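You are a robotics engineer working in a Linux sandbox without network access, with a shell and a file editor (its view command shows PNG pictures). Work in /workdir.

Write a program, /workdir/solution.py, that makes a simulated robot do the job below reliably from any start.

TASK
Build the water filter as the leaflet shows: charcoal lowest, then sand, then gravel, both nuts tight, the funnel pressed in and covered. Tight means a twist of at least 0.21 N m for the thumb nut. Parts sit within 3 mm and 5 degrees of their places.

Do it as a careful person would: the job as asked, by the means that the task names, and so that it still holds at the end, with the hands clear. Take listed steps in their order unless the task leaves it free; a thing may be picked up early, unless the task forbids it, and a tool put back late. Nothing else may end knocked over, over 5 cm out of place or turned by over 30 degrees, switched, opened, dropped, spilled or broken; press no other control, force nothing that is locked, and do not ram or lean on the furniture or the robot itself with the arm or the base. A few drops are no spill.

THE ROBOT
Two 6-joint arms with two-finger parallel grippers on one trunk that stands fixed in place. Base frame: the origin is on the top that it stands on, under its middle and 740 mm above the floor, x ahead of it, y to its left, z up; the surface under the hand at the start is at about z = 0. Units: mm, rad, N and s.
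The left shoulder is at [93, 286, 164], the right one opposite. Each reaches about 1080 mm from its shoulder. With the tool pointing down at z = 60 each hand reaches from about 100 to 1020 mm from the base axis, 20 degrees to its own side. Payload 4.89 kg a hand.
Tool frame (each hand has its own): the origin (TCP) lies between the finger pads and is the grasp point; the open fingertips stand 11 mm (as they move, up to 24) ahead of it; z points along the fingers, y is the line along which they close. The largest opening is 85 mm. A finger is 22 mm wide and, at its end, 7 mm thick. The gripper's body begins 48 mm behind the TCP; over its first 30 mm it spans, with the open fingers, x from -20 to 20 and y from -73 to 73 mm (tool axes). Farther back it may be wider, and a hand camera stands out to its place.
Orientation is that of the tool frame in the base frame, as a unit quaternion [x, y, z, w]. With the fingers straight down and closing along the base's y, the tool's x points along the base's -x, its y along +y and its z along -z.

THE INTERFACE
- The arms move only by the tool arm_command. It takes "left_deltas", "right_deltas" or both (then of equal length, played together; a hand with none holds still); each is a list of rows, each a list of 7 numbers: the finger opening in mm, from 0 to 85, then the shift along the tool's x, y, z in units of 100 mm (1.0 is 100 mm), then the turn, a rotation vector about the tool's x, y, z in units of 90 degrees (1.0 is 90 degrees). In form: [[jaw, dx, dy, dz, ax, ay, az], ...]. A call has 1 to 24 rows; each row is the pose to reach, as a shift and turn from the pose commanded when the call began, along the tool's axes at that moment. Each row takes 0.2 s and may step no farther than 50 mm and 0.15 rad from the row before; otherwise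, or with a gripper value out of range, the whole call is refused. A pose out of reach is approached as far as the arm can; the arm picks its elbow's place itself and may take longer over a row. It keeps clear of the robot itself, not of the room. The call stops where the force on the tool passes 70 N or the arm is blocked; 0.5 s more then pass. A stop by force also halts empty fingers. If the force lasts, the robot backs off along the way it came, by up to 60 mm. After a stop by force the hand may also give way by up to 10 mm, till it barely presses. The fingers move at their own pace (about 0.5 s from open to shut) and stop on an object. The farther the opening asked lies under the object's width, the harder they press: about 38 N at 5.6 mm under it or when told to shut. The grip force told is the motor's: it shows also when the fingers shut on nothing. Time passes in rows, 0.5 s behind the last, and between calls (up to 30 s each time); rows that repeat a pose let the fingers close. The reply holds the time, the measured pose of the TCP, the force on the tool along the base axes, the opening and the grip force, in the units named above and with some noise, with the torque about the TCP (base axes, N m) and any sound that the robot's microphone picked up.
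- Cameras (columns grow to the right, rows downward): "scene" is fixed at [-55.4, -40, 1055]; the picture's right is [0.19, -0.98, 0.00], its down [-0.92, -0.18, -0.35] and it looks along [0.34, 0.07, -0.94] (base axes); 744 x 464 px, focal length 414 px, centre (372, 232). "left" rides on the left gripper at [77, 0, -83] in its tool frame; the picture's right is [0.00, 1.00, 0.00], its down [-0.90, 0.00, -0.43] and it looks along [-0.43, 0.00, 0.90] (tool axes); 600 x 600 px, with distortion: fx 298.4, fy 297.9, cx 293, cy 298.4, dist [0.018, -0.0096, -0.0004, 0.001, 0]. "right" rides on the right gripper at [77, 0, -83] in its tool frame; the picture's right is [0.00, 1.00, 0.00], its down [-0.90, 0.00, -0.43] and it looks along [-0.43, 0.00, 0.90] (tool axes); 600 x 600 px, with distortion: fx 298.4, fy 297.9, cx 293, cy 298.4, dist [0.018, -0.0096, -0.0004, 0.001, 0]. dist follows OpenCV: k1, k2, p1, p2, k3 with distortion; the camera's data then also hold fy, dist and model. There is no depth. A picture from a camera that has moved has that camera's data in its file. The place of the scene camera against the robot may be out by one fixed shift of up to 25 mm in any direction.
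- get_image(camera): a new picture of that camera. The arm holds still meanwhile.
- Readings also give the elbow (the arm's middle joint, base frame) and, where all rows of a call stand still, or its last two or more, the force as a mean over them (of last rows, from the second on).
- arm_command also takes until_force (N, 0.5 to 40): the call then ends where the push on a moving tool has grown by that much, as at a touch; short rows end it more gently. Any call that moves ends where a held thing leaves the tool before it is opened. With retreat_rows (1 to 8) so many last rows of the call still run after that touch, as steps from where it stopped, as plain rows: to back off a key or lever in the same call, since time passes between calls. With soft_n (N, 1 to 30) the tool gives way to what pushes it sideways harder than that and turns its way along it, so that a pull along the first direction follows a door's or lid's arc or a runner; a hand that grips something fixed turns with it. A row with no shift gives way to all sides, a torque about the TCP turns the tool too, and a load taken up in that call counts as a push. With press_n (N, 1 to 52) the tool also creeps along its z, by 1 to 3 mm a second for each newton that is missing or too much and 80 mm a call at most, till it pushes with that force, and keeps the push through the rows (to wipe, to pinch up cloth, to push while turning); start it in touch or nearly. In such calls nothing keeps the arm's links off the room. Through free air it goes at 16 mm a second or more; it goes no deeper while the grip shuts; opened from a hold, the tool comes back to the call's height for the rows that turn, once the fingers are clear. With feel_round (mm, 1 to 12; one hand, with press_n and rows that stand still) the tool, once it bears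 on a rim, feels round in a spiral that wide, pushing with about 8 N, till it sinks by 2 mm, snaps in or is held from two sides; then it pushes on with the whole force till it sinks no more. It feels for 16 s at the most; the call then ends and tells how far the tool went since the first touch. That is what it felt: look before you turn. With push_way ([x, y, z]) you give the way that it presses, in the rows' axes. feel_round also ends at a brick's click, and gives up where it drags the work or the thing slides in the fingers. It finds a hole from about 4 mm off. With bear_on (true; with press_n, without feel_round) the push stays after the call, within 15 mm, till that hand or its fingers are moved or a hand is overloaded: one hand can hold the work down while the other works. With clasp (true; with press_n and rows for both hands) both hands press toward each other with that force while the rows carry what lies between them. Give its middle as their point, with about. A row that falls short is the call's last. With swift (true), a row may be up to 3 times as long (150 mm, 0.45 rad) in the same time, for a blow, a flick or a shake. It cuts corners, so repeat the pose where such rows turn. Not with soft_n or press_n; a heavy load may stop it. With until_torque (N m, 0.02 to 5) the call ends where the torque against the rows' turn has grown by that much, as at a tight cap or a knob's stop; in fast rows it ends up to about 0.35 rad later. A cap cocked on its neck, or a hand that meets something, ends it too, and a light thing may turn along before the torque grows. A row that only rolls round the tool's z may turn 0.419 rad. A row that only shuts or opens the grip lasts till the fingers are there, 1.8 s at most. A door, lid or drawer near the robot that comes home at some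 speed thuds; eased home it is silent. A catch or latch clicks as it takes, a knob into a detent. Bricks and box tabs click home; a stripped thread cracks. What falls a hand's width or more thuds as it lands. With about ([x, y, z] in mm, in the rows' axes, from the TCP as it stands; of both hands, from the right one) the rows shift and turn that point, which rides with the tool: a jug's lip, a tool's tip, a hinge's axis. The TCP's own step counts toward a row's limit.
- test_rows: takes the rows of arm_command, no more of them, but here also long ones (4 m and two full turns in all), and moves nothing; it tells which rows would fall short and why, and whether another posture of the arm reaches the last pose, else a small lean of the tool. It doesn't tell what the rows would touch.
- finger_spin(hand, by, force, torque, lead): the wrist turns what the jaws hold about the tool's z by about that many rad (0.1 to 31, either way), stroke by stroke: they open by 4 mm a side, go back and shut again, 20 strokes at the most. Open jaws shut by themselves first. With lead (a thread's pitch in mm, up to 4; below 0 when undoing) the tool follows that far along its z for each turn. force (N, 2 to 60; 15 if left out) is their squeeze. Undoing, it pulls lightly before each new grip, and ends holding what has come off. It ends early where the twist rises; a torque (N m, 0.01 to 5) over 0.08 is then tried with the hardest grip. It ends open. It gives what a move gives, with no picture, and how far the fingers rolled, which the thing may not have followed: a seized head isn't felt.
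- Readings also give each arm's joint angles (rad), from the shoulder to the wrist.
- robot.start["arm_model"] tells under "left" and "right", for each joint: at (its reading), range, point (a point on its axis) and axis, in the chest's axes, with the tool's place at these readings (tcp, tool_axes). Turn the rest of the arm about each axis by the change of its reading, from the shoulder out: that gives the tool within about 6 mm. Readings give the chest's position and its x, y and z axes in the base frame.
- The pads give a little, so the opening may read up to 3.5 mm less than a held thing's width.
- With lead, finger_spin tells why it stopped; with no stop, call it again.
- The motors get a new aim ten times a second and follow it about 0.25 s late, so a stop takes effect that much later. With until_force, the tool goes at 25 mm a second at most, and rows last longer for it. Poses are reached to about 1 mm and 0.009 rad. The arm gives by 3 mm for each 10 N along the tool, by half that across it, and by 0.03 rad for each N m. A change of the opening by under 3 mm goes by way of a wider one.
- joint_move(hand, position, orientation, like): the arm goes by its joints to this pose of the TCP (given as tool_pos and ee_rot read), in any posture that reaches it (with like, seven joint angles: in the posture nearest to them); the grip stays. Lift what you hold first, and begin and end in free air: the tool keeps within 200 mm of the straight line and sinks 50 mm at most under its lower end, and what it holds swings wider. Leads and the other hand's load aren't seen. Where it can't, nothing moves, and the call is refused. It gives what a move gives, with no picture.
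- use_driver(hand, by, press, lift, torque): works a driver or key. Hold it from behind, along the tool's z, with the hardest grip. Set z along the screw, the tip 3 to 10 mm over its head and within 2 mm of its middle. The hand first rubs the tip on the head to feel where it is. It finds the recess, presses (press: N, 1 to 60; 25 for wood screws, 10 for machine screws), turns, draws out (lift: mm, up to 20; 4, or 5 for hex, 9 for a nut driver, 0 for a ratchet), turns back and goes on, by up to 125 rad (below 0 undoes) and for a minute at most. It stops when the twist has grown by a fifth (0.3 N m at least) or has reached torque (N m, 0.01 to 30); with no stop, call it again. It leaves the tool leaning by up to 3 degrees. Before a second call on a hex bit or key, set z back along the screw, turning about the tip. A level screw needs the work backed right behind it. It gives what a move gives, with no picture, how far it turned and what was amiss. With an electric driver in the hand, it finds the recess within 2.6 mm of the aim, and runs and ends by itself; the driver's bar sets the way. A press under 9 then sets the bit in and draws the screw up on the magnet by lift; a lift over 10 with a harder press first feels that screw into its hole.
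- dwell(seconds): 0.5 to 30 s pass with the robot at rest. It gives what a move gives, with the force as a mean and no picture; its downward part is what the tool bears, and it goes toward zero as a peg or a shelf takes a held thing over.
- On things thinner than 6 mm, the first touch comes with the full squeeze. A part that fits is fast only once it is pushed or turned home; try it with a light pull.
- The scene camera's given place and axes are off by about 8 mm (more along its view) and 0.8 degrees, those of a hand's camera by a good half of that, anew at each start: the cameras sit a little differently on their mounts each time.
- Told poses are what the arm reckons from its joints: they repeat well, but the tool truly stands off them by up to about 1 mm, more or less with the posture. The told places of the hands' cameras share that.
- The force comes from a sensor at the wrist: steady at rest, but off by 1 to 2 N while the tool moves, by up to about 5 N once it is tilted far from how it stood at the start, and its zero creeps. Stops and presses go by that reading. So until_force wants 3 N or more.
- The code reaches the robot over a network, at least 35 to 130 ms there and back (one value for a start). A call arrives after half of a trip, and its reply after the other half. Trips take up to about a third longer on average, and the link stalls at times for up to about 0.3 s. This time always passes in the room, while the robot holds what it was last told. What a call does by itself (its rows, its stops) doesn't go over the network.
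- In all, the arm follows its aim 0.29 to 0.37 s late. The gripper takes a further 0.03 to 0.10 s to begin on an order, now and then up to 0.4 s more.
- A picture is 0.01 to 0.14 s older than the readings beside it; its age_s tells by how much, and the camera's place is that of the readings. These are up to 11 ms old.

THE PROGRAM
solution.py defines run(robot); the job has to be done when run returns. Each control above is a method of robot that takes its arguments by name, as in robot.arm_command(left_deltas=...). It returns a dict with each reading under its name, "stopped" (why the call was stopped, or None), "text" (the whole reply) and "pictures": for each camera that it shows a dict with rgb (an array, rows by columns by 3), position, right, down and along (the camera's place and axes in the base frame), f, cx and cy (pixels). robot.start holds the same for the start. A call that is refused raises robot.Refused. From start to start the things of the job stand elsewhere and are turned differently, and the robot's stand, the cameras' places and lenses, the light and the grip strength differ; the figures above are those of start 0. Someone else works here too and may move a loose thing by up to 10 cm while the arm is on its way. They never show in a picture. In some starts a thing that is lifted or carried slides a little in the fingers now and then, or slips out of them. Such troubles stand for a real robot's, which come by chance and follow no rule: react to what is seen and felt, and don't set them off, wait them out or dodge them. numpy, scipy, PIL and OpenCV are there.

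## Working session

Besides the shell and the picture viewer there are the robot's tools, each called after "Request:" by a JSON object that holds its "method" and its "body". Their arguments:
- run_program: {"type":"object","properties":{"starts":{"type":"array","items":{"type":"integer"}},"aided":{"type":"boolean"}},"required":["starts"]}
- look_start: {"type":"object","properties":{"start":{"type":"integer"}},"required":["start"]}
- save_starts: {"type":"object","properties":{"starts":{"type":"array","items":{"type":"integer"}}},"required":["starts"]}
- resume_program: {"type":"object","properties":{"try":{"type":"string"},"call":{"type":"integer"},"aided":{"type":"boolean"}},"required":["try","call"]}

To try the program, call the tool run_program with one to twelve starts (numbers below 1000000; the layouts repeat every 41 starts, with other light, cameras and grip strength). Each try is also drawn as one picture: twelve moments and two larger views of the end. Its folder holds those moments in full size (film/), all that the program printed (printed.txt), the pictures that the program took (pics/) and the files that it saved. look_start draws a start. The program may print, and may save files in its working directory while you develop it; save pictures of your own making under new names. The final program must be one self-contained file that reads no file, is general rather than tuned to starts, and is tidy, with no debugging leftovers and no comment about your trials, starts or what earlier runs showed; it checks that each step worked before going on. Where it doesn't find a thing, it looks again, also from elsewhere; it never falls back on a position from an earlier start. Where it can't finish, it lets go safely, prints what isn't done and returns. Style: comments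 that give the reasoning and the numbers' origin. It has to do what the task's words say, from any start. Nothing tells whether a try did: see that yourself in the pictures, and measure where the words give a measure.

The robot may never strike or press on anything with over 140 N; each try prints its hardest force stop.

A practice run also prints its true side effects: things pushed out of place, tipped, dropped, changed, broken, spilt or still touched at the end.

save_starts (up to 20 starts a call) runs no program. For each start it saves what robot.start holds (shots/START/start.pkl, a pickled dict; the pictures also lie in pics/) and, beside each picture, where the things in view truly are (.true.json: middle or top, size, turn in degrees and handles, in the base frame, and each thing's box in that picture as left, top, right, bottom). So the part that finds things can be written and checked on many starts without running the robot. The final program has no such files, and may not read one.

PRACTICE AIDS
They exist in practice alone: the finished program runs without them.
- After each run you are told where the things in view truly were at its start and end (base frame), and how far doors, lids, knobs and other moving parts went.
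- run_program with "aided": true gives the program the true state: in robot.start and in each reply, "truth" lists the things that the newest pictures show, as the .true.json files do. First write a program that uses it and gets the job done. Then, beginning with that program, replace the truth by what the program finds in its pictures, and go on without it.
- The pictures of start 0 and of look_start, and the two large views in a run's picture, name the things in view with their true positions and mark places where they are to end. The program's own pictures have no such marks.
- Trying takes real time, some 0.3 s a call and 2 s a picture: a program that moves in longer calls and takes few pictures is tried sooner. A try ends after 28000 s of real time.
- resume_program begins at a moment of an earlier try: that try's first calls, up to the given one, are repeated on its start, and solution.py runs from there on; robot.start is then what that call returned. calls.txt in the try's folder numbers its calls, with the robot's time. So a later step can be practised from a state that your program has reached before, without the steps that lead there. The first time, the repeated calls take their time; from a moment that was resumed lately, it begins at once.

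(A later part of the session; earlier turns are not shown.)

```bash
cd /workdir; cat src/30_vision.py
```

```text
# ---------------------------------------------------------------------------------------------
# Vision: a shape's edges are projected into the hand cameras' pictures and laid on their edges.
# ---------------------------------------------------------------------------------------------

# Tints are log(red / green) and log(blue / green), which shadows leave alone. These are the
# parts' tints less that of the wooden table, so that a camera's colour cast drops out.
WOOD, GREY, RED, BLUE, YELLOW = range(5)
TINTS = np.array([(0, 0), (-0.16, 0.23), (0.9, 0.15), (-0.45, 0.7), (0.03, -0.4)], np.float32)


def tint(rgb):
    level = np.log(rgb + 8)
    return level[..., ::2] - level[..., 1:2]


def camera_pose(picture):
    axes = np.stack([picture['right'], picture['down'], picture['along']], 1)
    return pose(picture['position'], Rotation.from_matrix(axes).as_matrix())


class Lens:
    """A hand camera. 'told' is its given place on the tool, 'mount' the calibrated one."""

    def __init__(self, picture, tool):
        self.told = inverse(tool) @ camera_pose(picture)
        self.focal = np.array([picture['f'], picture.get('fy', picture['f'])], np.float32)
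        self.centre = np.array([picture['cx'], picture['cy']], np.float32)
        self.size = picture['rgb'].shape[1::-1]
        K = np.array([[self.focal[0], 0, self.centre[0]], [0, self.focal[1], self.centre[1]], [0, 0, 1]])
        dist = np.array(picture.get('dist', np.zeros(5)), float)
        self.maps = cv2.initUndistortRectifyMap(K, dist, None, K, self.size, cv2.CV_32FC1)
        self.mount, self.woods = self.told, []

    def pixels(self, points):
        """Pixels of points in the camera's frame."""
        return points[..., :2] / np.maximum(points[..., 2:], 1) * self.focal + self.centre

    def beside(self, things, camera):
        """The pixels that none of the things covers, for the camera at this pose."""
        clear = np.zeros(self.size[::-1], np.uint8)
        clear[2:-2, 2:-2] = 1
        for thing in things:
            for solid in thing.shape.solids:
                points = apply(inverse(camera) @ thing.pose, solid.skin())
                points = points[points[:, 2] > 20]
                if len(points) > 2:
                    cv2.fillConvexPoly(clear, cv2.convexHull(self.pixels(points).astype(np.int32)), 0)
        return cv2.erode(clear, np.ones((7, 7), np.uint8)) > 0


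class View:
    """One picture, freed of distortion, with the tool's pose when it was taken."""

    def __init__(self, lens, picture, opening):
        self.lens, self.opening = lens, round(opening)
        self.tool = camera_pose(picture) @ inverse(lens.told)
        raw = np.asarray(picture['rgb'], np.float32)
        rgb = cv2.remap(raw, *lens.maps, cv2.INTER_CUBIC, borderMode=cv2.BORDER_REPLICATE)
        self.rgb = cv2.GaussianBlur(np.clip(rgb, 0, 255), (0, 0), 0.6)
        tints = tint(self.rgb[::6, ::6]).reshape(-1, 2)
        warm = tints[np.abs(tints[:, 0] - tints[:, 1] - 0.6) < 0.3]
        if len(warm) > 0.15 * len(tints):
            lens.woods.append(np.median(warm, 0))

    @cached_property
    def hues(self):
        """For each hue, the pixels that have it. An overexposed pixel may be of any part's hue."""
        tints = tint(cv2.GaussianBlur(self.rgb, (0, 0), 1.0)) - np.median(self.lens.woods, 0)
        nearest = np.argmin([np.square(tints - t).sum(2) for t in TINTS], 0)
        glare = self.rgb[..., 0] > 248
        return np.array([(nearest == hue) | (glare & (hue != WOOD)) for hue in range(len(TINTS))])

    def since(self, earlier, known):
        """This view with hues only where it differs from an earlier one from the same place, and
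        with the known things masked. The arm comes back to a place to within a few pixels; the
        corners of a square on the table lay one picture on the other."""
        square = grid((-60, -60), (60, 60), 120) + self.camera[:3, 3] * (1, 1, 0)
        warp = cv2.getPerspectiveTransform(*(view.pixels(square).astype(np.float32) for view in (earlier, self)))
        before = cv2.warpPerspective(earlier.rgb, warp, self.lens.size, borderMode=cv2.BORDER_REPLICATE)
        now, before = np.log(self.rgb + 20), np.log(before + 20)
        now = now - np.median(now - before)
        near = np.ones((5, 5), np.uint8)
        changed = (np.maximum(now - cv2.dilate(before, near), cv2.erode(before, near) - now) > 0.06).any(2)
        news = copy.copy(self)
        news.hues = self.hues & (cv2.dilate(changed.astype(np.uint8), near) > 0)
        news.clear = self.clear & self.lens.beside(known, self.camera)
        return news

    @cached_property
    def sharp(self):
        """Edge directions as doubled angles: length 1 at a clear edge, 0 where there is none."""
        level = np.log(cv2.GaussianBlur(self.rgb, (0, 0), 0.6) + 20)
        gradient = (cv2.Sobel(level, -1, 1, 0) + 1j * cv2.Sobel(level, -1, 0, 1)) / 8
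        square = (gradient ** 2).mean(2)
        parts = (square.real, square.imag, (np.abs(gradient) ** 2).mean(2))
        real, imag, power = (cv2.GaussianBlur(p, (0, 0), 0.7) for p in parts)
        # Wood grain and shadows change by under 3 % a pixel; a part's edge changes by more.
        return ((real + 1j * imag) / (power + 0.03 ** 2)).astype(np.complex64)

    @cached_property
    def soft(self):
        """The same, spread over some pixels for a coarse search."""
        field = 1.5 * ndimage.gaussian_filter(self.sharp, 2.5)
        return field / np.maximum(np.abs(field), 1)

    @cached_property
    def clear(self):
        """The pixels that the hand itself does not cover."""
        return self.lens.beside([Thing(gripper(self.opening), self.tool)], self.camera)

    @property
    def camera(self):
        return self.tool @ self.lens.mount

    def pixels(self, points):
        return self.lens.pixels(apply(inverse(self.camera), points))

    def cells(self, pixels):
        column, row = (np.clip(pixels[..., i] + 0.5, 0, self.lens.size[i] - 1).astype(np.intp)
                       for i in (0, 1))
        return row, column

    def shows(self, points):
        return self.clear[self.cells(self.pixels(points))]

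    def colours(self, points):
        return self.rgb[self.cells(self.pixels(points))]


class Thing:
    """A shape at a pose. 'score' is the share of its visible edges that the pictures bore out."""

    def __init__(self, shape, where, score=0.0):
        self.shape, self.pose, self.score = shape, where, score

    @property
    def middle(self):
        return apply(self.pose, self.shape.middle)

    @property
    def tilt(self):
        return angle_between(self.pose[:3, 2], UP)

    @cached_property
    def skin(self):
        return apply(self.pose, self.shape.skin)

    def distance(self, points):
        return self.shape.distance(apply(inverse(self.pose), points))


def rough_scores(shape, poses, views, hue=None, soft=False):
    """How well the shape's edges, and its hue if given, agree with the views at each of many poses."""
    stride = max(1, (len(shape.edges) + 2 * len(shape.flanks)) // (50 if soft else 120))
    total, count = np.zeros((2, len(poses)))
    for view, first in itertools.product(views, range(0, len(poses), 4000)):
        placed = (inverse(view.camera) @ poses[first:first + 4000]).astype(np.float32)
        rotations, origins = placed[:, :3, :3].transpose(0, 2, 1), placed[:, None, :3, 3]
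        share = shown = np.ones(len(placed), bool)
        if hue is not None:
            cells = view.cells(view.lens.pixels(shape.core @ rotations + origins))
            clear = view.clear[cells]
            shown = clear.mean(1) > 0.6
            share = (view.hues[hue][cells] & clear).sum(1) / np.maximum(clear.sum(1), 1)
        count[first:first + 4000] += shown
        worth = np.flatnonzero(shown & (share > 0.3))
        rotations, origins = rotations[worth], origins[worth]
        points, tangents, facing = shape.outline(-(rotations @ origins.transpose(0, 2, 1))[..., 0], stride)
        points, tangents = points @ rotations + origins, tangents @ rotations
        run = tangents[..., :2] * points[..., 2:] - points[..., :2] * tangents[..., 2:]
        run = run[..., 0] + 1j * run[..., 1]
        cells = view.cells(view.lens.pixels(points))
        agree = -((view.soft if soft else view.sharp)[cells] * run.conj() / (run + 1e-6)).real
        counted = facing & view.clear[cells]
        agree = (agree * counted).sum(1) / np.maximum(counted.sum(1), 0.7 * facing.sum(1) + 1)
        total[first + worth] += agree * np.minimum(share[worth] + 0.3, 1)
    # The extra half view keeps a place that few views show from winning by luck.
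    return total / (count + 0.5)


def visible_edges(thing, view, others):
    """The thing's edge points and tangents, in its own frame, that nothing hides in this view."""
    eye = view.camera[:3, 3]
    points, tangents, seen = (v[0] for v in thing.shape.outline(apply(inverse(thing.pose), eye)[None]))
    world = apply(thing.pose, points)
    pixels = view.pixels(world)
    seen = seen & ((pixels > 5) & (pixels < np.subtract(view.lens.size, 6))).all(1)
    for cover in (thing, Thing(gripper(view.opening), view.tool), *others):
        back = inverse(cover.pose)
        seen[seen] = ~cover.shape.hides(apply(back, world[seen]), apply(back, eye))
    return points[seen], tangents[seen]


def match_edges(where, points, tangents, view, span):
    """For each edge point: the direction across the edge in the picture, how many pixels that way
    the picture's edge lies, and how clear it is."""
    to_camera = inverse(view.camera) @ where
    p, t = apply(to_camera, points), tangents @ to_camera[:3, :3].T
    along = unit(t[:, :2] * p[:, 2:] - p[:, :2] * t[:, 2:])
    across = along[:, ::-1] * (1, -1)
    steps = np.arange(-span - 1, span + 1.01, 0.5)
    line = view.lens.pixels(p)[:, None] + across[:, None] * steps[:, None]
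    strips = [cv2.remap(view.rgb, (line + along[:, None] * side).astype(np.float32), None,
                        cv2.INTER_LINEAR, borderMode=cv2.BORDER_REPLICATE) for side in (-1, 0, 1)]
    profile = sum(strips) / 3
    slope = norm(profile[:, 2:] - profile[:, :-2]) / math.sqrt(3)
    sideways = norm(strips[2] - strips[0])[:, 2:-2] / (2 * math.sqrt(3))
    before, here, after = slope[:, :-2], slope[:, 1:-1], slope[:, 2:]
    contrast = np.maximum(here - sideways, 0) / (profile[:, 2:-2].mean(2) + 30)
    clearness = contrast ** 2 / (contrast ** 2 + 0.035 ** 2) * ((here >= before) & (here > after))
    best = (clearness * np.exp(-(steps[2:-2] / span) ** 2)).argmax(1)
    pick = np.arange(len(p)), best
    bend = np.minimum(before[pick] + after[pick] - 2 * here[pick], -1e-3)
    offset = steps[2:-2][best] + np.clip(0.25 * (before[pick] - after[pick]) / bend, -0.25, 0.25)
    return across, offset, clearness[pick]


def edge_motion(where, points, across, view):
    """How many pixels each point moves across its edge with a twist of the thing."""
    to_camera = inverse(view.camera) @ where
    p = apply(to_camera, points)
    pull = across * view.lens.focal / p[:, 2:]
    pull = np.column_stack([pull, -(pull * p[:, :2]).sum(1) / p[:, 2]]) @ to_camera[:3, :3]
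    return np.hstack([pull, np.cross(points, pull)])


def fit(thing, views, slack, others=(), spans=(3, 2, 1.5), frame=None):
    """The thing moved onto the pictures' edges. slack is how far it may plausibly be off, as a
    twist of the frame (the base's axes at its middle, if none is given); spans are the widths of
    the search, in pixels, round by round. others may hide it."""
    where = frame = pose(thing.middle) if frame is None else frame
    stiffness = 1 / (np.square(slack) + 1e-10)
    ride, edges = inverse(frame) @ thing.pose, []
    for view in views:
        points, tangents = visible_edges(thing, view, others)
        if len(points) >= 15:
            edges.append((view, apply(ride, points), tangents @ ride[:3, :3].T))
    agreement = []
    for span in np.repeat(spans, 3):
        drift = inverse(frame) @ where
        H, g = np.diag(stiffness), -stiffness * np.append(drift[:3, 3], rotvec(drift))
        agreement = []
        for view, points, tangents in edges:
            across, offset, clearness = match_edges(where, points, tangents, view, span)
            J = edge_motion(where, points, across, view)
            # Neighbouring points err alike, so a view counts for 30 measurements at most.
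            weight = 2 * clearness / (1 + (offset / (0.4 * span)) ** 2) * min(30 / len(points), 1)
            H, g = H + J.T @ (J * weight[:, None]), g + J.T @ (weight * offset)
            # A few edge points agree by chance, so a scrap of the thing counts for less.
            agreement.append(np.sum(clearness * np.exp(-(offset / 1.2) ** 2)) / (len(points) + 8))
        where = where @ twist(np.linalg.solve(H, g))
    # An arm or an unknown thing may hide it in some views, so the worst third does not count.
    best = sorted(agreement)[len(agreement) // 3:]
    return Thing(thing.shape, where @ ride, float(np.mean(best)) if best else 0.0)


def locate(shape, guesses, views, slack, others=(), hue=None, frame=None):
    """The thing as the views show it near these guessed poses: rounds of ever smaller random
    twists bring it within the few pixels from which a fit takes hold."""
    poses, dice = np.array(guesses), np.random.default_rng(0)
    pivot = pose(apply(poses[0], shape.middle)) if frame is None else frame
    count = max(400, 2400 // max(len(views), 1))
    for scale in (1.0, 0.8, 0.6, 0.45, 0.3, 0.2):
        steps = pivot @ twists(dice.normal(size=(count, 6)) * slack * scale) @ inverse(pivot)
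        poses = np.concatenate([poses, steps @ poses[dice.integers(len(poses), size=count)]])
        poses = poses[np.argsort(-rough_scores(shape, poses, views, hue, soft=scale > 0.7))[:12]]
    return fit(Thing(shape, poses[0]), views, np.multiply(slack, 0.5), others, frame=frame)


def showing(views, thing):
    return [view for view in views if view.shows(apply(thing.pose, thing.shape.core)).mean() > 0.5]


def leeway(thing):
    """How far a coarse guess at a resting thing may be off. Plates often lean on the parts holder;
    a round thing on its end stands straight, and pictures would show a small tilt only faintly."""
    if SOLE in thing.shape.solids:
        return 4, 4, 0, 0, 0, 0.04
    if thing.shape.period:
        return 4, 4, 4, 0.15, 0.15, 0.05
    return (4, 4, 2, 0, 0, 0) if math.sin(thing.tilt) < 0.01 else (4, 4, 2, 0.06, 0.06, 0.12)


def settled(shape, hue, guesses, views, others=()):
    """A resting thing as many views show it. One within 2.5 mm of the table stands on it."""
    guess = Thing(shape, guesses[0])
    views = showing(views, guess)
    thing = locate(shape, guesses, views, leeway(guess), others, hue)
    lowest = thing.skin[:, 2].min()
    if lowest < 2.5:
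        thing = fit(Thing(shape, shift(0, 0, -lowest) @ thing.pose), views, (2, 2, 0, 0, 0, 0), others, (2, 1.5))
    thing.score *= min(hue_share(thing, hue, views) + 0.4, 1)
    return thing


def grounded(shape, attitude):
    """The shift that sets the shape on the table in this attitude, its middle over the origin."""
    x, y, _ = apply(attitude, shape.middle)
    return shift(-x, -y, -apply(attitude, shape.skin)[:, 2].min())


def resting(shape, tilt=0):
    """Poses in which the shape rests at this tilt, in degrees. The headings lie so close that its
    ends move 9 mm from one to the next."""
    tipped = grounded(shape, turn(tilt * DEG, 0, 0)) @ turn(tilt * DEG, 0, 0)
    period = shape.period if tilt % 180 == 0 else 2 * math.pi
    count = max(1, math.ceil(period * shape.reach / 9))
    return np.array([turn(0, 0, period * k / count) @ tipped for k in range(count)])


def search(shape, hue, attitudes, places, views, others=(), tries=6):
    """Likely poses of the shape, best first, from trying each attitude at each place."""
    middles = places + UP * np.mean(attitudes[:, 2, :3] @ shape.core.mean(0) + attitudes[:, 2, 3])
    shown, matched = np.zeros((2, len(places)))
    for view in views:
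        near_hue = cv2.dilate(view.hues[hue].astype(np.uint8), np.ones((25, 25), np.uint8))
        shown += view.shows(middles)
        matched += view.shows(middles) * near_hue[view.cells(view.pixels(middles))]
    places = places[matched > 0.55 * shown]
    poses = np.tile(attitudes.astype(np.float32), (len(places), 1, 1, 1))
    poses[..., :3, 3] += places[:, None]
    poses = poses.reshape(-1, 4, 4)
    scores = rough_scores(shape, poses, views, hue, soft=True)
    poses = poses[np.argsort(-scores)[:min(8000, np.sum(scores > 0.05))]].astype(float)
    for other in others:
        cores = shape.core @ poses[:, :3, :3].transpose(0, 2, 1) + poses[:, None, :3, 3]
        poses = poses[other.distance(cores).min(1) > 0]
    found = []
    for _ in range(tries):
        if not len(poses):
            break
        middles = poses[:, :3, :3] @ shape.middle + poses[:, :3, 3]
        alike = (norm(middles - middles[0]) < 0.3 * shape.reach + 8) & (poses[:, :3, 2] @ poses[0, :3, 2] > 0.85)
        if shape.period:
            alike &= np.abs(poses[:, :3, 0] @ poses[0, :3, 0]) > 0.95
        found.append(settled(shape, hue, poses[alike][:12], views, others))
        poses = poses[~alike]
    return distinct(found, others)


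def distinct(things, others=()):
    """The things, best first, without those that a better one or one of the others rules out.
    Where two fit about as well, the upright one is the likelier."""
    kept = []
    for thing in sorted(things, key=lambda t: -t.score - 0.06 * (t.tilt < 45 * DEG)):
        if not any(overlap(thing, other) for other in (*kept, *others)):
            kept.append(thing)
    return kept


def hue_share(thing, hue, views):
    core = apply(thing.pose, thing.shape.core)
    tinted = [view.hues[hue][view.cells(view.pixels(core))][view.shows(core)] for view in views]
    return sum(map(np.sum, tinted)) / max(sum(map(len, tinted)), 1)


def overlap(a, b):
    """Whether two things would have to pass through each other."""
    if norm(a.middle - b.middle) > a.shape.reach + b.shape.reach:
        return False
    # Thin walls can coincide without cutting each other, but no two parts share their middle.
    if norm(a.middle - b.middle) < 14 and max(a.shape.reach, b.shape.reach) < STAND.reach:
        return True
    return min(np.mean(a.distance(b.skin) > -2), np.mean(b.distance(a.skin) > -2)) < 0.97


def grid(low, high, step, levels=(0.0,)):
    """Places that cover a rectangle, on the table or at these levels."""
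    lines = [np.arange(a, b + step / 2, step) for a, b in zip(low, high)]
    return np.stack(np.meshgrid(*lines, levels, indexing='ij'), -1).reshape(-1, 3)


def calibrate(things, views):
    """Moves each camera's mount, and the things along the table, till all views agree.
    things are (thing, hue) and stand on the table."""
    lenses = list({view.lens: None for view in views})
    sightings = []
    for (k, (thing, hue)), view in itertools.product(enumerate(things), views):
        if not view.shows(apply(thing.pose, thing.shape.core)).all():
            continue
        # The given mounts are off by some 5 mm and half a degree: up to 14 mm on the table.
        poses = np.array([pose(p) @ thing.pose for p in grid((-14, -14), (14, 14), 2)])
        guess = poses[rough_scores(thing.shape, poses, [view], hue).argmax()]
        slack = (3, 3, 3, 0.01, 0.01, 0.04) if thing.shape is STAND else (3, 3, 1, 0, 0, 0)
        seen = fit(Thing(thing.shape, guess), [view], slack)
        if seen.score > 0.33:
            points, tangents = visible_edges(seen, view, ())
            across, offset, clearness = match_edges(seen.pose, points, tangents, view, 1.5)
            aim = (view.pixels(apply(seen.pose, points)) * across).sum(1) + offset
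            sightings.append((k, view, points, across, aim, np.sqrt(clearness)))

    def unpack(x):
        """The unknowns are scaled so that 5 is a usual error for each."""
        moves, slides = x[:6 * len(lenses)].reshape(-1, 6), x[6 * len(lenses):].reshape(-1, 3)
        for lens, move in zip(lenses, moves):
            lens.mount = lens.told @ twist(move * (1, 1, 1, 0.002, 0.002, 0.002))
        return [t.pose @ twist((dx, dy, 0, 0, 0, a / 100)) for (t, _), (dx, dy, a) in zip(things, slides)]

    def errors(x):
        poses = unpack(x)
        return np.concatenate([x / 5] + [
            weight * ((view.pixels(apply(poses[k], points)) * across).sum(1) - aim)
            for k, view, points, across, aim, weight in sightings])

    x = np.zeros(6 * len(lenses) + 3 * len(things))
    for loss in ('soft_l1', 'cauchy'):
        x = least_squares(errors, x, loss=loss, f_scale=0.5, max_nfev=20).x
    return [(Thing(thing.shape, where), hue) for (thing, hue), where in zip(things, unpack(x))]
```

```bash
cd /workdir; cat src/40_robot.py src/45_hand.py src/50_room.py
```

```text
# ---------------------------------------------------------------------------------------------
# The arms' geometry. Link lengths are those of robot.start["arm_model"]; the links' girths were
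# taken from pictures. Joint angles are the six that move, in the order of the readings.
# ---------------------------------------------------------------------------------------------

UPPER_ARM, FOREARM, WRIST_LINK, HAND_LENGTH, SIDE_STEP = 425.0, 392.0, 100.0, 242.0, 134.0
PADDING = 25.0      # the forearm and wrist bear on things this far outside the girths that they show
MAST = np.array([[0, 0, 0, 0, 0, 50, 48.0], [-15, 0, 100, -166, 0, 800, 28.0]])


def capsule_distance(points, capsules):
    """From each point to the nearest of the capsules, given as rows of (end, end, radius)."""
    start, run = capsules[:, :3], capsules[:, 3:6] - capsules[:, :3]
    offset = points[:, None] - start
    along = np.clip((offset * run).sum(-1) / (run * run).sum(-1), 0, 1)
    return (norm(offset - along[..., None] * run) - capsules[:, 6]).min(1)


def beads(capsules):
    """Points along the capsules, 25 mm apart at most, and the radius at each."""
    counts = (norm(capsules[:, 3:6] - capsules[:, :3]) // 25 + 2).astype(int)
    points = [np.linspace(c[:3], c[3:6], n) for c, n in zip(capsules, counts)]
    return np.concatenate(points), np.repeat(capsules[:, 6], counts)


class Linkage:
    """One arm. side is 1 for the left and -1 for the right: they mirror each other."""

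    def __init__(self, model, chest, side):
        self.side = side
        self.base = np.add(chest, model['point'][0])
        self.limits = np.delete(model['range'], 2, 0)

    def _plane(self, swivel):
        """The level direction in which the arm reaches, and the one to which its hand is set off."""
        cos, sin = math.cos(swivel), math.sin(swivel)
        return np.array([cos, -self.side * sin, 0]), np.array([-sin, -self.side * cos, 0])

    def joints(self, tool):
        """The joint angles for a tool pose, or None where the arm can't take it with room to spare."""
        fingers = tool[:3, 2]
        wrist = tool[:3, 3] - HAND_LENGTH * fingers - self.base
        away = math.hypot(*wrist[:2])
        if away < SIDE_STEP + 20:
            return None
        swivel = -self.side * math.atan2(wrist[1], wrist[0]) - math.asin(SIDE_STEP / away)
        ahead, inward = self._plane(swivel)
        link = unit(np.cross(inward, fingers)) * self.side
        out, up = (wrist - WRIST_LINK * link) @ np.array([ahead, UP]).T
        bend = (out ** 2 + up ** 2 - UPPER_ARM ** 2 - FOREARM ** 2) / (2 * UPPER_ARM * FOREARM)
        if not -0.96 < bend < 0.92:
            return None
        elbow = math.acos(bend)
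        shoulder = math.atan2(out, up) - math.atan2(FOREARM * math.sin(elbow), UPPER_ARM + FOREARM * bend)
        nod = shoulder + elbow + math.pi / 2 - math.atan2(link @ ahead, link[2])
        wag = math.acos(np.clip(fingers @ inward, -1, 1))
        roll = self.side * math.atan2(np.cross(link, tool[:3, 0]) @ fingers, -link @ tool[:3, 0])
        angles = np.array([swivel, shoulder, elbow, nod, wag, roll])
        room = np.minimum(angles - self.limits[:, 0], self.limits[:, 1] - angles)
        # With the fingers along the shoulder's axis two joints line up, and the wrist would whirl.
        return angles if room.min() > 0.08 and math.sin(wag) > 0.35 else None

    def _chain(self, angles):
        swivel, shoulder, elbow, nod, wag, _ = angles
        ahead, inward = self._plane(swivel)
        upper, fore, link = (ahead * math.sin(a) + UP * math.cos(a) for a in
                             (shoulder, shoulder + elbow, shoulder + elbow + math.pi / 2 - nod))
        fingers = np.cross(link, inward) * self.side * math.sin(wag) + inward * math.cos(wag)
        return inward, upper, fore, link, fingers

    def tool(self, angles):
        inward, upper, fore, link, fingers = self._chain(angles)
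        place = (self.base + UPPER_ARM * upper + FOREARM * fore + SIDE_STEP * inward
                 + WRIST_LINK * link + HAND_LENGTH * fingers)
        axes = np.stack([-link, np.cross(fingers, -link), fingers], 1)
        return pose(place, axes) @ turn(0, 0, -self.side * angles[5])

    def capsules(self, angles):
        """Rows 0 to 3 are the base and upper arm, 4 and 5 the forearm, 6 and 7 the wrist."""
        inward, upper, fore, link, fingers = self._chain(angles)
        base, elbow = self.base, self.base + UPPER_ARM * upper
        end = elbow + FOREARM * fore
        knuckle = end + SIDE_STEP * inward
        wrist = knuckle + WRIST_LINK * link
        return np.array([np.r_[a, b, r] for a, b, r in (
            (base - 160 * UP, base + 20 * UP, 62),
            (base + 38 * inward, base + 158 * inward, 60),
            (base + 138 * inward, elbow + 138 * inward, 50),
            (elbow + 27 * inward, elbow + 147 * inward, 55),
            (elbow + 7 * inward, end + 7 * inward, 40),
            (end - 13 * inward, knuckle, 40),
            (knuckle - 10 * link, wrist + 10 * link, 40),
            (wrist - 20 * fingers, wrist + 100 * fingers, 40))])


# ---------------------------------------------------------------------------------------------
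# One hand: its moves, its grip and its camera.
# ---------------------------------------------------------------------------------------------

BACK_OFF = 45.0


class Setback(Exception):
    """A step went amiss in a way that a fresh look and another try may mend."""


class Lost(Exception):
    """A part is nowhere in sight, from any place."""


def line(start, end, step=45.0):
    """Poses along the straight way, a row apart: a row may be 50 mm and 0.15 rad long."""
    move = inverse(start) @ end
    move = np.append(move[:3, 3], rotvec(move))
    count = max(1, math.ceil(norm(move[:3]) / step), math.ceil(norm(move[3:]) / 0.14))
    return list(start @ twists(np.linspace(0 * move, move, count + 1)[1:]))


class Hand:
    """'aim' is the commanded pose, from which rows count; 'load' is what the jaws hold, as a
    thing in the tool's frame."""

    def __init__(self, robot, name, side):
        self.robot, self.name, self.side = robot, name, side
        self.reply = robot.start
        model = robot.start['arm_model'][name]
        self.linkage = Linkage(model, robot.start['chest position'], side)
        axes = Rotation.from_matrix(np.transpose(model['tool_axes']))
        self.aim = pose(self.read('tool_pos'), axes.as_matrix())
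        self.lens = Lens(robot.start['pictures'][name], self.aim)
        self.jaw, self.load, self.held_width = 85.0, None, 0.0

    def read(self, what):
        return np.float64(self.reply[f'{self.name}_{what}'])

    @property
    def opening(self):
        return round(self.held_width if self.load else self.jaw)

    def resync(self):
        """Takes the aim from the readings. The arm sags by a few mrad, which would add up if it
        were taken over each time, so the aim keeps its orientation unless that is plainly off."""
        measured = pose(self.read('tool_pos'), Rotation.from_quat(self.read('ee_rot')).as_matrix())
        if norm(rotvec(inverse(self.aim) @ measured)) < 0.015:
            measured[:3, :3] = self.aim[:3, :3]
        self.aim = measured

    def check_load(self):
        if self.load and ('left the tool' in self.reply['text'] or self.read('width') < self.held_width - 5):
            self.open(self.held_width + 8)
            raise Setback('it left the fingers')

    def rows(self, poses):
        steps = inverse(self.aim) @ np.array(poses)
        return {f'{self.name}_deltas': [
            [self.jaw, *(s[:3, 3] / 100).tolist(), *(rotvec(s) / (math.pi / 2)).tolist()] for s in steps]}

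    def reaches(self, poses):
        """Whether the robot itself finds a way through these poses in reach."""
        samples = poses[::-math.ceil(len(poses) / 24)][::-1]
        return 'fall short' not in self.robot.test_rows(**self.rows(samples))['text']

    def send(self, poses, **options):
        """One call. Returns whether it was stopped, which only a call that feels its way may be."""
        self.reply = self.robot.arm_command(**self.rows(poses), **options)
        self.aim = poses[-1]
        stopped = self.reply['stopped'] or 'out of reach' in self.reply['text'] and 'out of reach'
        if stopped:
            self.resync()
        self.check_load()
        if stopped and (not options or 'blocked' in stopped or 'out of reach' in stopped):
            raise Setback(stopped)
        return bool(stopped)

    def play(self, poses, **options):
        """Runs through poses that lie a row apart. Returns whether a touch ended it."""
        while poses:
            # A row's turn counts from the call's start, so a call keeps short of half a turn.
            turns = [norm(rotvec(inverse(self.aim) @ p)) for p in poses[:24]]
            count = next((k for k, angle in enumerate(turns) if angle > 2.4), len(turns))
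            if self.send(poses[:count], **options):
                return True
            poses = poses[count:]
        return False

    def move(self, *goals, step=45.0):
        corners = (self.aim, *goals)
        self.play([p for a, b in zip(corners, goals) for p in line(a, b, step)])

    def probe(self, goal, step=5.0, force=4):
        """Moves till the goal or a touch, and tells which. The arm stops 0.25 s late and gives
        3 mm for 10 N, so rows of 5 mm meet a thing with some 20 N more, and rows of 1.5 mm with 6."""
        return self.play(line(self.aim, goal, step), until_force=force)

    def over(self, height):
        return shift(0, 0, height) @ self.aim

    def press(self, force, **options):
        """Pushes down, then eases off by as much as the arm gave (0.35 mm a newton). Returns
        whether the push ended by itself."""
        down = -self.aim[2, :3]
        ended = self.send([self.aim] * 8, press_n=force, push_way=down.tolist(), **options)
        self.move(self.over(0.35 * max(self.read('wrist_force')[2] - 1, 0)))
        self.settle()
        return ended

    def screw(self, torque, pitch):
        """Turns what is between the jaws for up to a minute. Returns whether it came tight."""
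        self.load = None
        self.reply = self.robot.finger_spin(hand=self.name, by=31, force=15, torque=torque, lead=pitch)
        self.jaw = float(self.read('width'))
        self.resync()
        return 'rose to the torque' in self.reply['text']

    def shut(self, width):
        """Grips a thing of this width with the full force, which takes 5.6 mm under the width and
        up to 3.5 for the pads. Returns whether such a thing is there."""
        self.jaw = width - 10.0
        self.send([self.aim])
        self.held_width = float(self.read('width'))
        return abs(self.held_width - width) < 3

    def open(self, opening):
        self.jaw, self.load = float(min(opening, 85)), None
        self.send([self.aim])

    def let_go(self, opening):
        """Opens, and draws the fingers back by a little more than the pads' length."""
        self.open(opening)
        self.move(self.aim @ shift(0, 0, -BACK_OFF), step=12)

    def settle(self):
        self.reply = self.robot.dwell(seconds=0.6)
        self.resync()
        self.check_load()

    def look(self):
        self.settle()
        picture = self.robot.get_image(camera=self.name)['pictures'][self.name]
        return View(self.lens, picture, self.read('width'))


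# ---------------------------------------------------------------------------------------------
# The parts in the leaflet's order, and the table with all that stands on it.
# ---------------------------------------------------------------------------------------------

SPINS = tuple(np.arange(24) * 15 * DEG)


@dataclass(frozen=True)
class Hold:
    """A place by which a part can be held: round unless it allows only some spins of the hand."""
    width: float
    height: float   # of that place in the part
    depth: float    # how far past it the fingertips go
    along: float = 0.0
    spins: tuple = SPINS

    def grip(self, spin, lean):
        """A tool pose in the part's frame; with no lean the fingers point down the part's axis."""
        return downward(self.along, 0, self.height, spin, lean) @ shift(0, 0, self.depth - tip_reach(self.width))


@dataclass(eq=False)
class Part:
    name: str
    shape: Shape
    hue: int
    seat: tuple         # x and z of its foot in the stand's frame
    entry: float        # how far over its place of rest it first meets the filter
    holds: tuple        # best first
    tilts: tuple        # the tilts, in degrees, at which it can lie other than upright
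    releases: tuple     # the tilts at which it may be let go on the table, best first
    thread: float = 0   # how far over its seat it comes to rest, to be screwed down from there

    def seats(self, height=0.0):
        """Its seat in the stand's frame, at each turn that it may have there."""
        x, z = self.seat
        return [shift(x, 0, z + height) @ turn(0, 0, a) for a in (SPINS[::12] if self.shape.period else SPINS)]


def plate_holds(boss, height):
    """A plate's round boss leaves the hand free to turn clear of the rods. Its edges, near either
    end, serve to turn it over."""
    return boss, *(Hold(54, height, 8, along, SPINS[::12]) for along in (-45, 45))


# The seats follow from the parts' heights, stacked on the sole and on the rods' shoulders. Grips
# go as deep as the part or the 37 mm pads allow.
CUP_KIND = dict(shape=CUP, entry=6, holds=(Hold(54, 39, 13),), tilts=(90, 180), releases=(0, 20, 90, 180))
CARTRIDGE_KIND = dict(shape=CARTRIDGE, entry=7, holds=(Hold(52, 23, 13),), tilts=(90, 180), releases=(0, 20, 90, 180))
SLEEVE_KIND = dict(shape=SLEEVE, entry=135, holds=tuple(Hold(20, z, 13) for z in (92, 60, 28)), tilts=(90,),
                   releases=(0, 90))
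NUT_KIND = dict(shape=NUT, entry=11, holds=(Hold(30, 10, 6),), tilts=(90, 180), releases=(0, 90, 180), thread=7.5)
PARTS = (
    Part('cup', hue=GREY, seat=(0, 12), **CUP_KIND),
    Part('spout plate', SPOUT_PLATE, GREY, (0, 71), 143, plate_holds(Hold(24, 20.5, 3.2), 13), (180,), (0, 30, 45, 60, 180)),
    Part('charcoal', hue=GREY, seat=(0, 88), **CARTRIDGE_KIND),
    Part('sand', hue=YELLOW, seat=(0, 124), **CARTRIDGE_KIND),
    Part('gravel', hue=GREY, seat=(0, 160), **CARTRIDGE_KIND),
    Part('first sleeve', hue=GREY, seat=(ROD_X, 88), **SLEEVE_KIND),
    Part('second sleeve', hue=GREY, seat=(-ROD_X, 88), **SLEEVE_KIND),
    Part('top plate', TOP_PLATE, BLUE, (0, 196.5), 26.5, plate_holds(Hold(32, 14, 5.3), 4), (180,), (0, 30, 45, 60, 180)),
    Part('first nut', hue=YELLOW, seat=(ROD_X, 204.5), **NUT_KIND),
    Part('second nut', hue=YELLOW, seat=(-ROD_X, 204.5), **NUT_KIND),
    Part('funnel', FUNNEL, RED, (0, 205.8), 9, (Hold(58, 41, 13),), (62, 90, 180), (0, 62, 90, 180)),
    Part('lid', LID, GREY, (0, 250.5), 7.5, (Hold(16, 19, 7.5), Hold(59, 9, 8)), (145, 180), (0, 20, 40, 145, 180)),
)
NAMED = {part.name: part for part in PARTS}


@lru_cache(None)
def filter_shape(count):
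    """The stand with so many parts built in, and those of its edges that mostly show from above."""
    members = [(STAND, 0, 0), *((part.shape, *part.seat) for part in PARTS[:count])]
    solids = STAND.solids + [Shifted(solid, (x, 0, z)) for shape, x, z in members[1:] for solid in shape.solids]
    edges = np.concatenate([shape.edges + np.outer((1, 0, 0, 0), (x, 0, z)) for shape, x, z in members])
    hidden = np.mean([Shape(solids).hides(edges[:, 0], eye) for eye in circle(9, 18)[::2, 0] * 25], 0)
    flanks = [shape.flanks + (x, 0, 0, z, 0, 0) for shape, x, z in members]
    return Shape(solids, [edges[hidden < 0.6]], flanks, period=math.pi)


TABLE_TOP = (-20, -560), (660, 640)     # the part of it between the robot and the wall
ALL_ROUND = (-130, -800), (700, 680)    # with the rest, to which a part may roll
TALL = 290.0                            # over the leaflet, the tallest thing on the table
WALL_X = 715.0
BELIEVED, SURE = 0.36, 0.47             # a part's fit scores 0.5 to 0.85, that to clutter under 0.35


class Relief:
    """How high unknown things may stand over each place: up to the lowest point through which some
    picture shows the table's wood. What no picture clears counts as tall."""
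    LOW, HIGH, CELL = (-120, -720), (760, 760), 10

    def __init__(self, views=(), known=()):
        self.places = grid(self.LOW, self.HIGH, self.CELL)
        self.size = np.subtract(self.HIGH, self.LOW) // self.CELL + 1
        heights = np.full(len(self.places), TALL)
        for view in views:
            wood = cv2.erode((view.hues[WOOD] & view.clear).astype(np.uint8), np.ones((3, 3), np.uint8))
            for z in np.arange(0, TALL, 15):
                heights[(heights > z) & (wood[view.cells(view.pixels(self.places + z * UP))] > 0)] = z
        modelled = np.zeros(self.size, bool)
        for thing in known:
            modelled[self.cells(thing.skin)] = True
        heights = heights.reshape(self.size) * ~ndimage.binary_dilation(modelled, iterations=2)
        self.heights = ndimage.maximum_filter(heights, 3)

    def cells(self, points):
        index = np.round((points[:, :2] - self.LOW) / self.CELL).astype(int)
        return tuple(np.clip(index, 0, self.size - 1).T)

    def depth(self, points):
        """How deep under it each point lies."""
        return self.heights[self.cells(points)] - points[:, 2]

    def free_places(self, things):
        """Places on bare table, each with its distance from the nearest thing."""
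        taken = self.heights > 0
        for thing in things:
            taken[self.cells(thing.skin)] = True
        return self.places, self.CELL * ndimage.distance_transform_edt(~taken).ravel()


class Table:
    """What the pictures have shown. 'loose' gives the thing for each part whose place is known,
    'seated' lists the parts that are built in, 'letdowns' what proved other than it looked."""

    def __init__(self):
        self.stand, self.loose, self.taken_from, self.seated = None, {}, {}, []
        self.relief, self.first_views, self.letdowns = Relief(), (), []

    def build_in(self, part):
        self.seated.append(part)
        self.stand = Thing(filter_shape(len(self.seated)), self.stand.pose)

    def things(self, but=None):
        loose = [thing for part, thing in self.loose.items() if part is not but]
        return [self.stand, *loose] if self.stand else loose

    def height_in_seat(self, part):
        """How far over its seat a loose part is, or infinity if it isn't in line with the seat."""
        off = inverse(self.stand.pose @ part.seats()[0]) @ self.loose[part].pose
        askew = abs(wrap(heading(off), math.pi)) if part.shape.period else 0
        return off[2, 3] if norm(off[:2, 3]) < 3.5 and max(askew, self.loose[part].tilt) < 5 * DEG else math.inf

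    def find_stand(self, views):
        shape = filter_shape(len(self.seated))
        found = search(shape, GREY, resting(shape), grid((40, -300), (540, 300), 7), views, tries=3)
        if not found or found[0].score < 0.8 * BELIEVED:
            raise Setback('the stand is not to be seen')
        # The stand looks the same from both ends; it keeps the end from which its seats count.
        flipped = self.stand and found[0].pose[:3, 0] @ self.stand.pose[:3, 0] < 0
        self.stand = Thing(shape, found[0].pose @ turn(0, 0, math.pi if flipped else 0))

    def calibrate(self, views):
        """Sets the cameras' mounts right by the stand and the cartridges, which are plain to see."""
        self.find_stand(views)
        marks = [(self.stand, GREY)]
        for hue, count in ((YELLOW, 1), (GREY, 2)):
            found = search(CARTRIDGE, hue, resting(CARTRIDGE), grid(*TABLE_TOP, 7), views, [self.stand],
                           tries=2 * count + 1)
            marks += [(Thing(CARTRIDGE, shift(*thing.middle[:2], 0)), hue) for thing in found[:count]]
        self.stand = calibrate(calibrate(marks, views), views)[0][0]

    def sight_stand(self, views, others=()):
        """Puts the stand where these views show it. Returns it as seen: afloat by the cameras' own
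        errors in height and tilt, so that those drop out against a part in the same picture."""
        def fitted(guess):
            return fit(guess, views, (4, 4, 1, 0.004, 0.004, 0.03), others, (5, 3, 2, 1.5))

        shape, seen = self.stand.shape, fitted(self.stand)
        if seen.score < 0.6:
            # It is loose, and a part that feels for its way in can drag it by some 10 mm.
            nudged = fitted(locate(shape, [self.stand.pose], views, (5, 5, 0, 0, 0, 0.07), others))
            seen = max(seen, nudged, key=lambda thing: thing.score)
        if seen.score < BELIEVED:
            self.find_stand(views)
            seen = fitted(self.stand)
        if seen.score < 0.8 * BELIEVED:
            raise Setback('the stand does not look as it should')
        self.stand = Thing(shape, shift(*seen.middle[:2], 0) @ turn(0, 0, heading(seen.pose)), seen.score)
        return seen

    def take_stock(self, views):
        """Confirms what is known, and searches for the rest."""
        if not self.first_views:
            self.calibrate(views)
            self.first_views = views
        self.sight_stand(views)
        for part, thing in list(self.loose.items()):
            seen = settled(part.shape, part.hue, [thing.pose], views, self.things(part))
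            if seen.score > max(0.75 * thing.score, 0.8 * BELIEVED):
                self.loose[part] = seen
            else:
                self.take(part)
        # Coloured parts come first, then the grey ones from the most to the least distinct.
        for name in ('sand', 'top plate', 'funnel', 'first nut', 'charcoal', 'spout plate', 'first sleeve',
                     'lid', 'cup'):
            kind = NAMED[name]
            missing = [part for part in PARTS if (part.shape, part.hue) == (kind.shape, kind.hue)
                       and part not in self.loose and part not in self.seated]
            if missing:
                found = self.search_for(missing[0], len(missing), views)
                if name == 'charcoal':
                    found.sort(key=lambda thing: filling_brightness(thing, views))
                    if len(found) == 1 and filling_brightness(found[0], views) > -0.9:
                        missing.reverse()
                self.loose.update(zip(missing, found))
        self.relief = Relief(views, self.things())

    def search_for(self, part, count, views):
        """The likeliest things of the part's kind. Clutter can pass for a lying part more easily
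        than for an upright one, so that takes a better fit."""
        shape, things, found = part.shape, self.things(), []

        def note(thing, least, discount=0.0):
            thing.score -= discount + 0.12 * sum(
                norm(thing.middle - other.middle) < 0.4 * shape.reach and abs(thing.tilt - other.tilt) < 0.7
                for other in self.letdowns if other.shape is shape)
            if thing.score > least:
                found.append(thing)

        def hunt(tilts, area, levels, pictures, least, discount=0.0):
            for tilt in tilts:
                for thing in search(shape, part.hue, resting(shape, tilt), grid(*area, 7, levels), pictures, things,
                                    2 * count + 3):
                    note(thing, least, discount)

        def enough(least):
            return sum(thing.score > least for thing in distinct(found, things)) >= count

        # The parts holder is 5 mm thick, and its rails for the plates stand higher.
        levels = (0, 12) if shape.period else (2,)
        if part not in self.taken_from:
            hunt([0], TABLE_TOP, levels, views, BELIEVED)
            if not enough(SURE):
                hunt(part.tilts, TABLE_TOP, levels, views, SURE)
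            return distinct(found, things)[:count]
        # A part that got away may be back in its place, or on the way into its seat, or else it
        # lies where the pictures have changed. Failing that, it is in the stand, or was overlooked.
        note(settled(shape, part.hue, [self.taken_from[part]], views, things), SURE)
        way_in = np.array([self.stand.pose @ part.seats(height)[0]
                           for height in np.arange(0, part.thread + part.entry + 1, 2)])
        way_in = way_in[np.argsort(-rough_scores(shape, way_in, views))[:4]]
        note(settled(shape, part.hue, way_in, views, things), BELIEVED)
        news = [view.since(first, things) for view in views for first in self.first_views
                if view.lens is first.lens and np.allclose(view.tool, first.tool, 0, (0.05, 0.05, 0.05, 3))]
        hunt((0, *part.tilts), ALL_ROUND, levels, news, 0.8 * BELIEVED)
        if not enough(SURE):
            middle = self.stand.middle[:2]
            hunt((0, *part.tilts), (middle - 80, middle + 80), (12, 88, part.seat[1]), views, BELIEVED, 0.1)
        if not enough(BELIEVED):
            hunt((0, *part.tilts), TABLE_TOP, levels, views, BELIEVED, 0.1)
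        return distinct(found, things)[:count]

    def take(self, part):
        self.taken_from[part] = self.loose.pop(part).pose

    def doubt(self, part):
        """Drops a sighting that the hand could not bear out, so that others come before it."""
        self.letdowns.append(self.loose[part])
        self.take(part)


def filling_brightness(cartridge, views):
    """A cartridge's top against its white nipple: charcoal gives about -1.3 and gravel -0.5."""
    top, nipple = (apply(cartridge.pose, circle(r, z)[:, 0]) for r, z in ((20, 36), (9.3, 43)))
    return np.median([np.log(view.colours(top).mean() / view.colours(nipple).mean())
                      for view in views if view.shows(top).all()] or [0])
```

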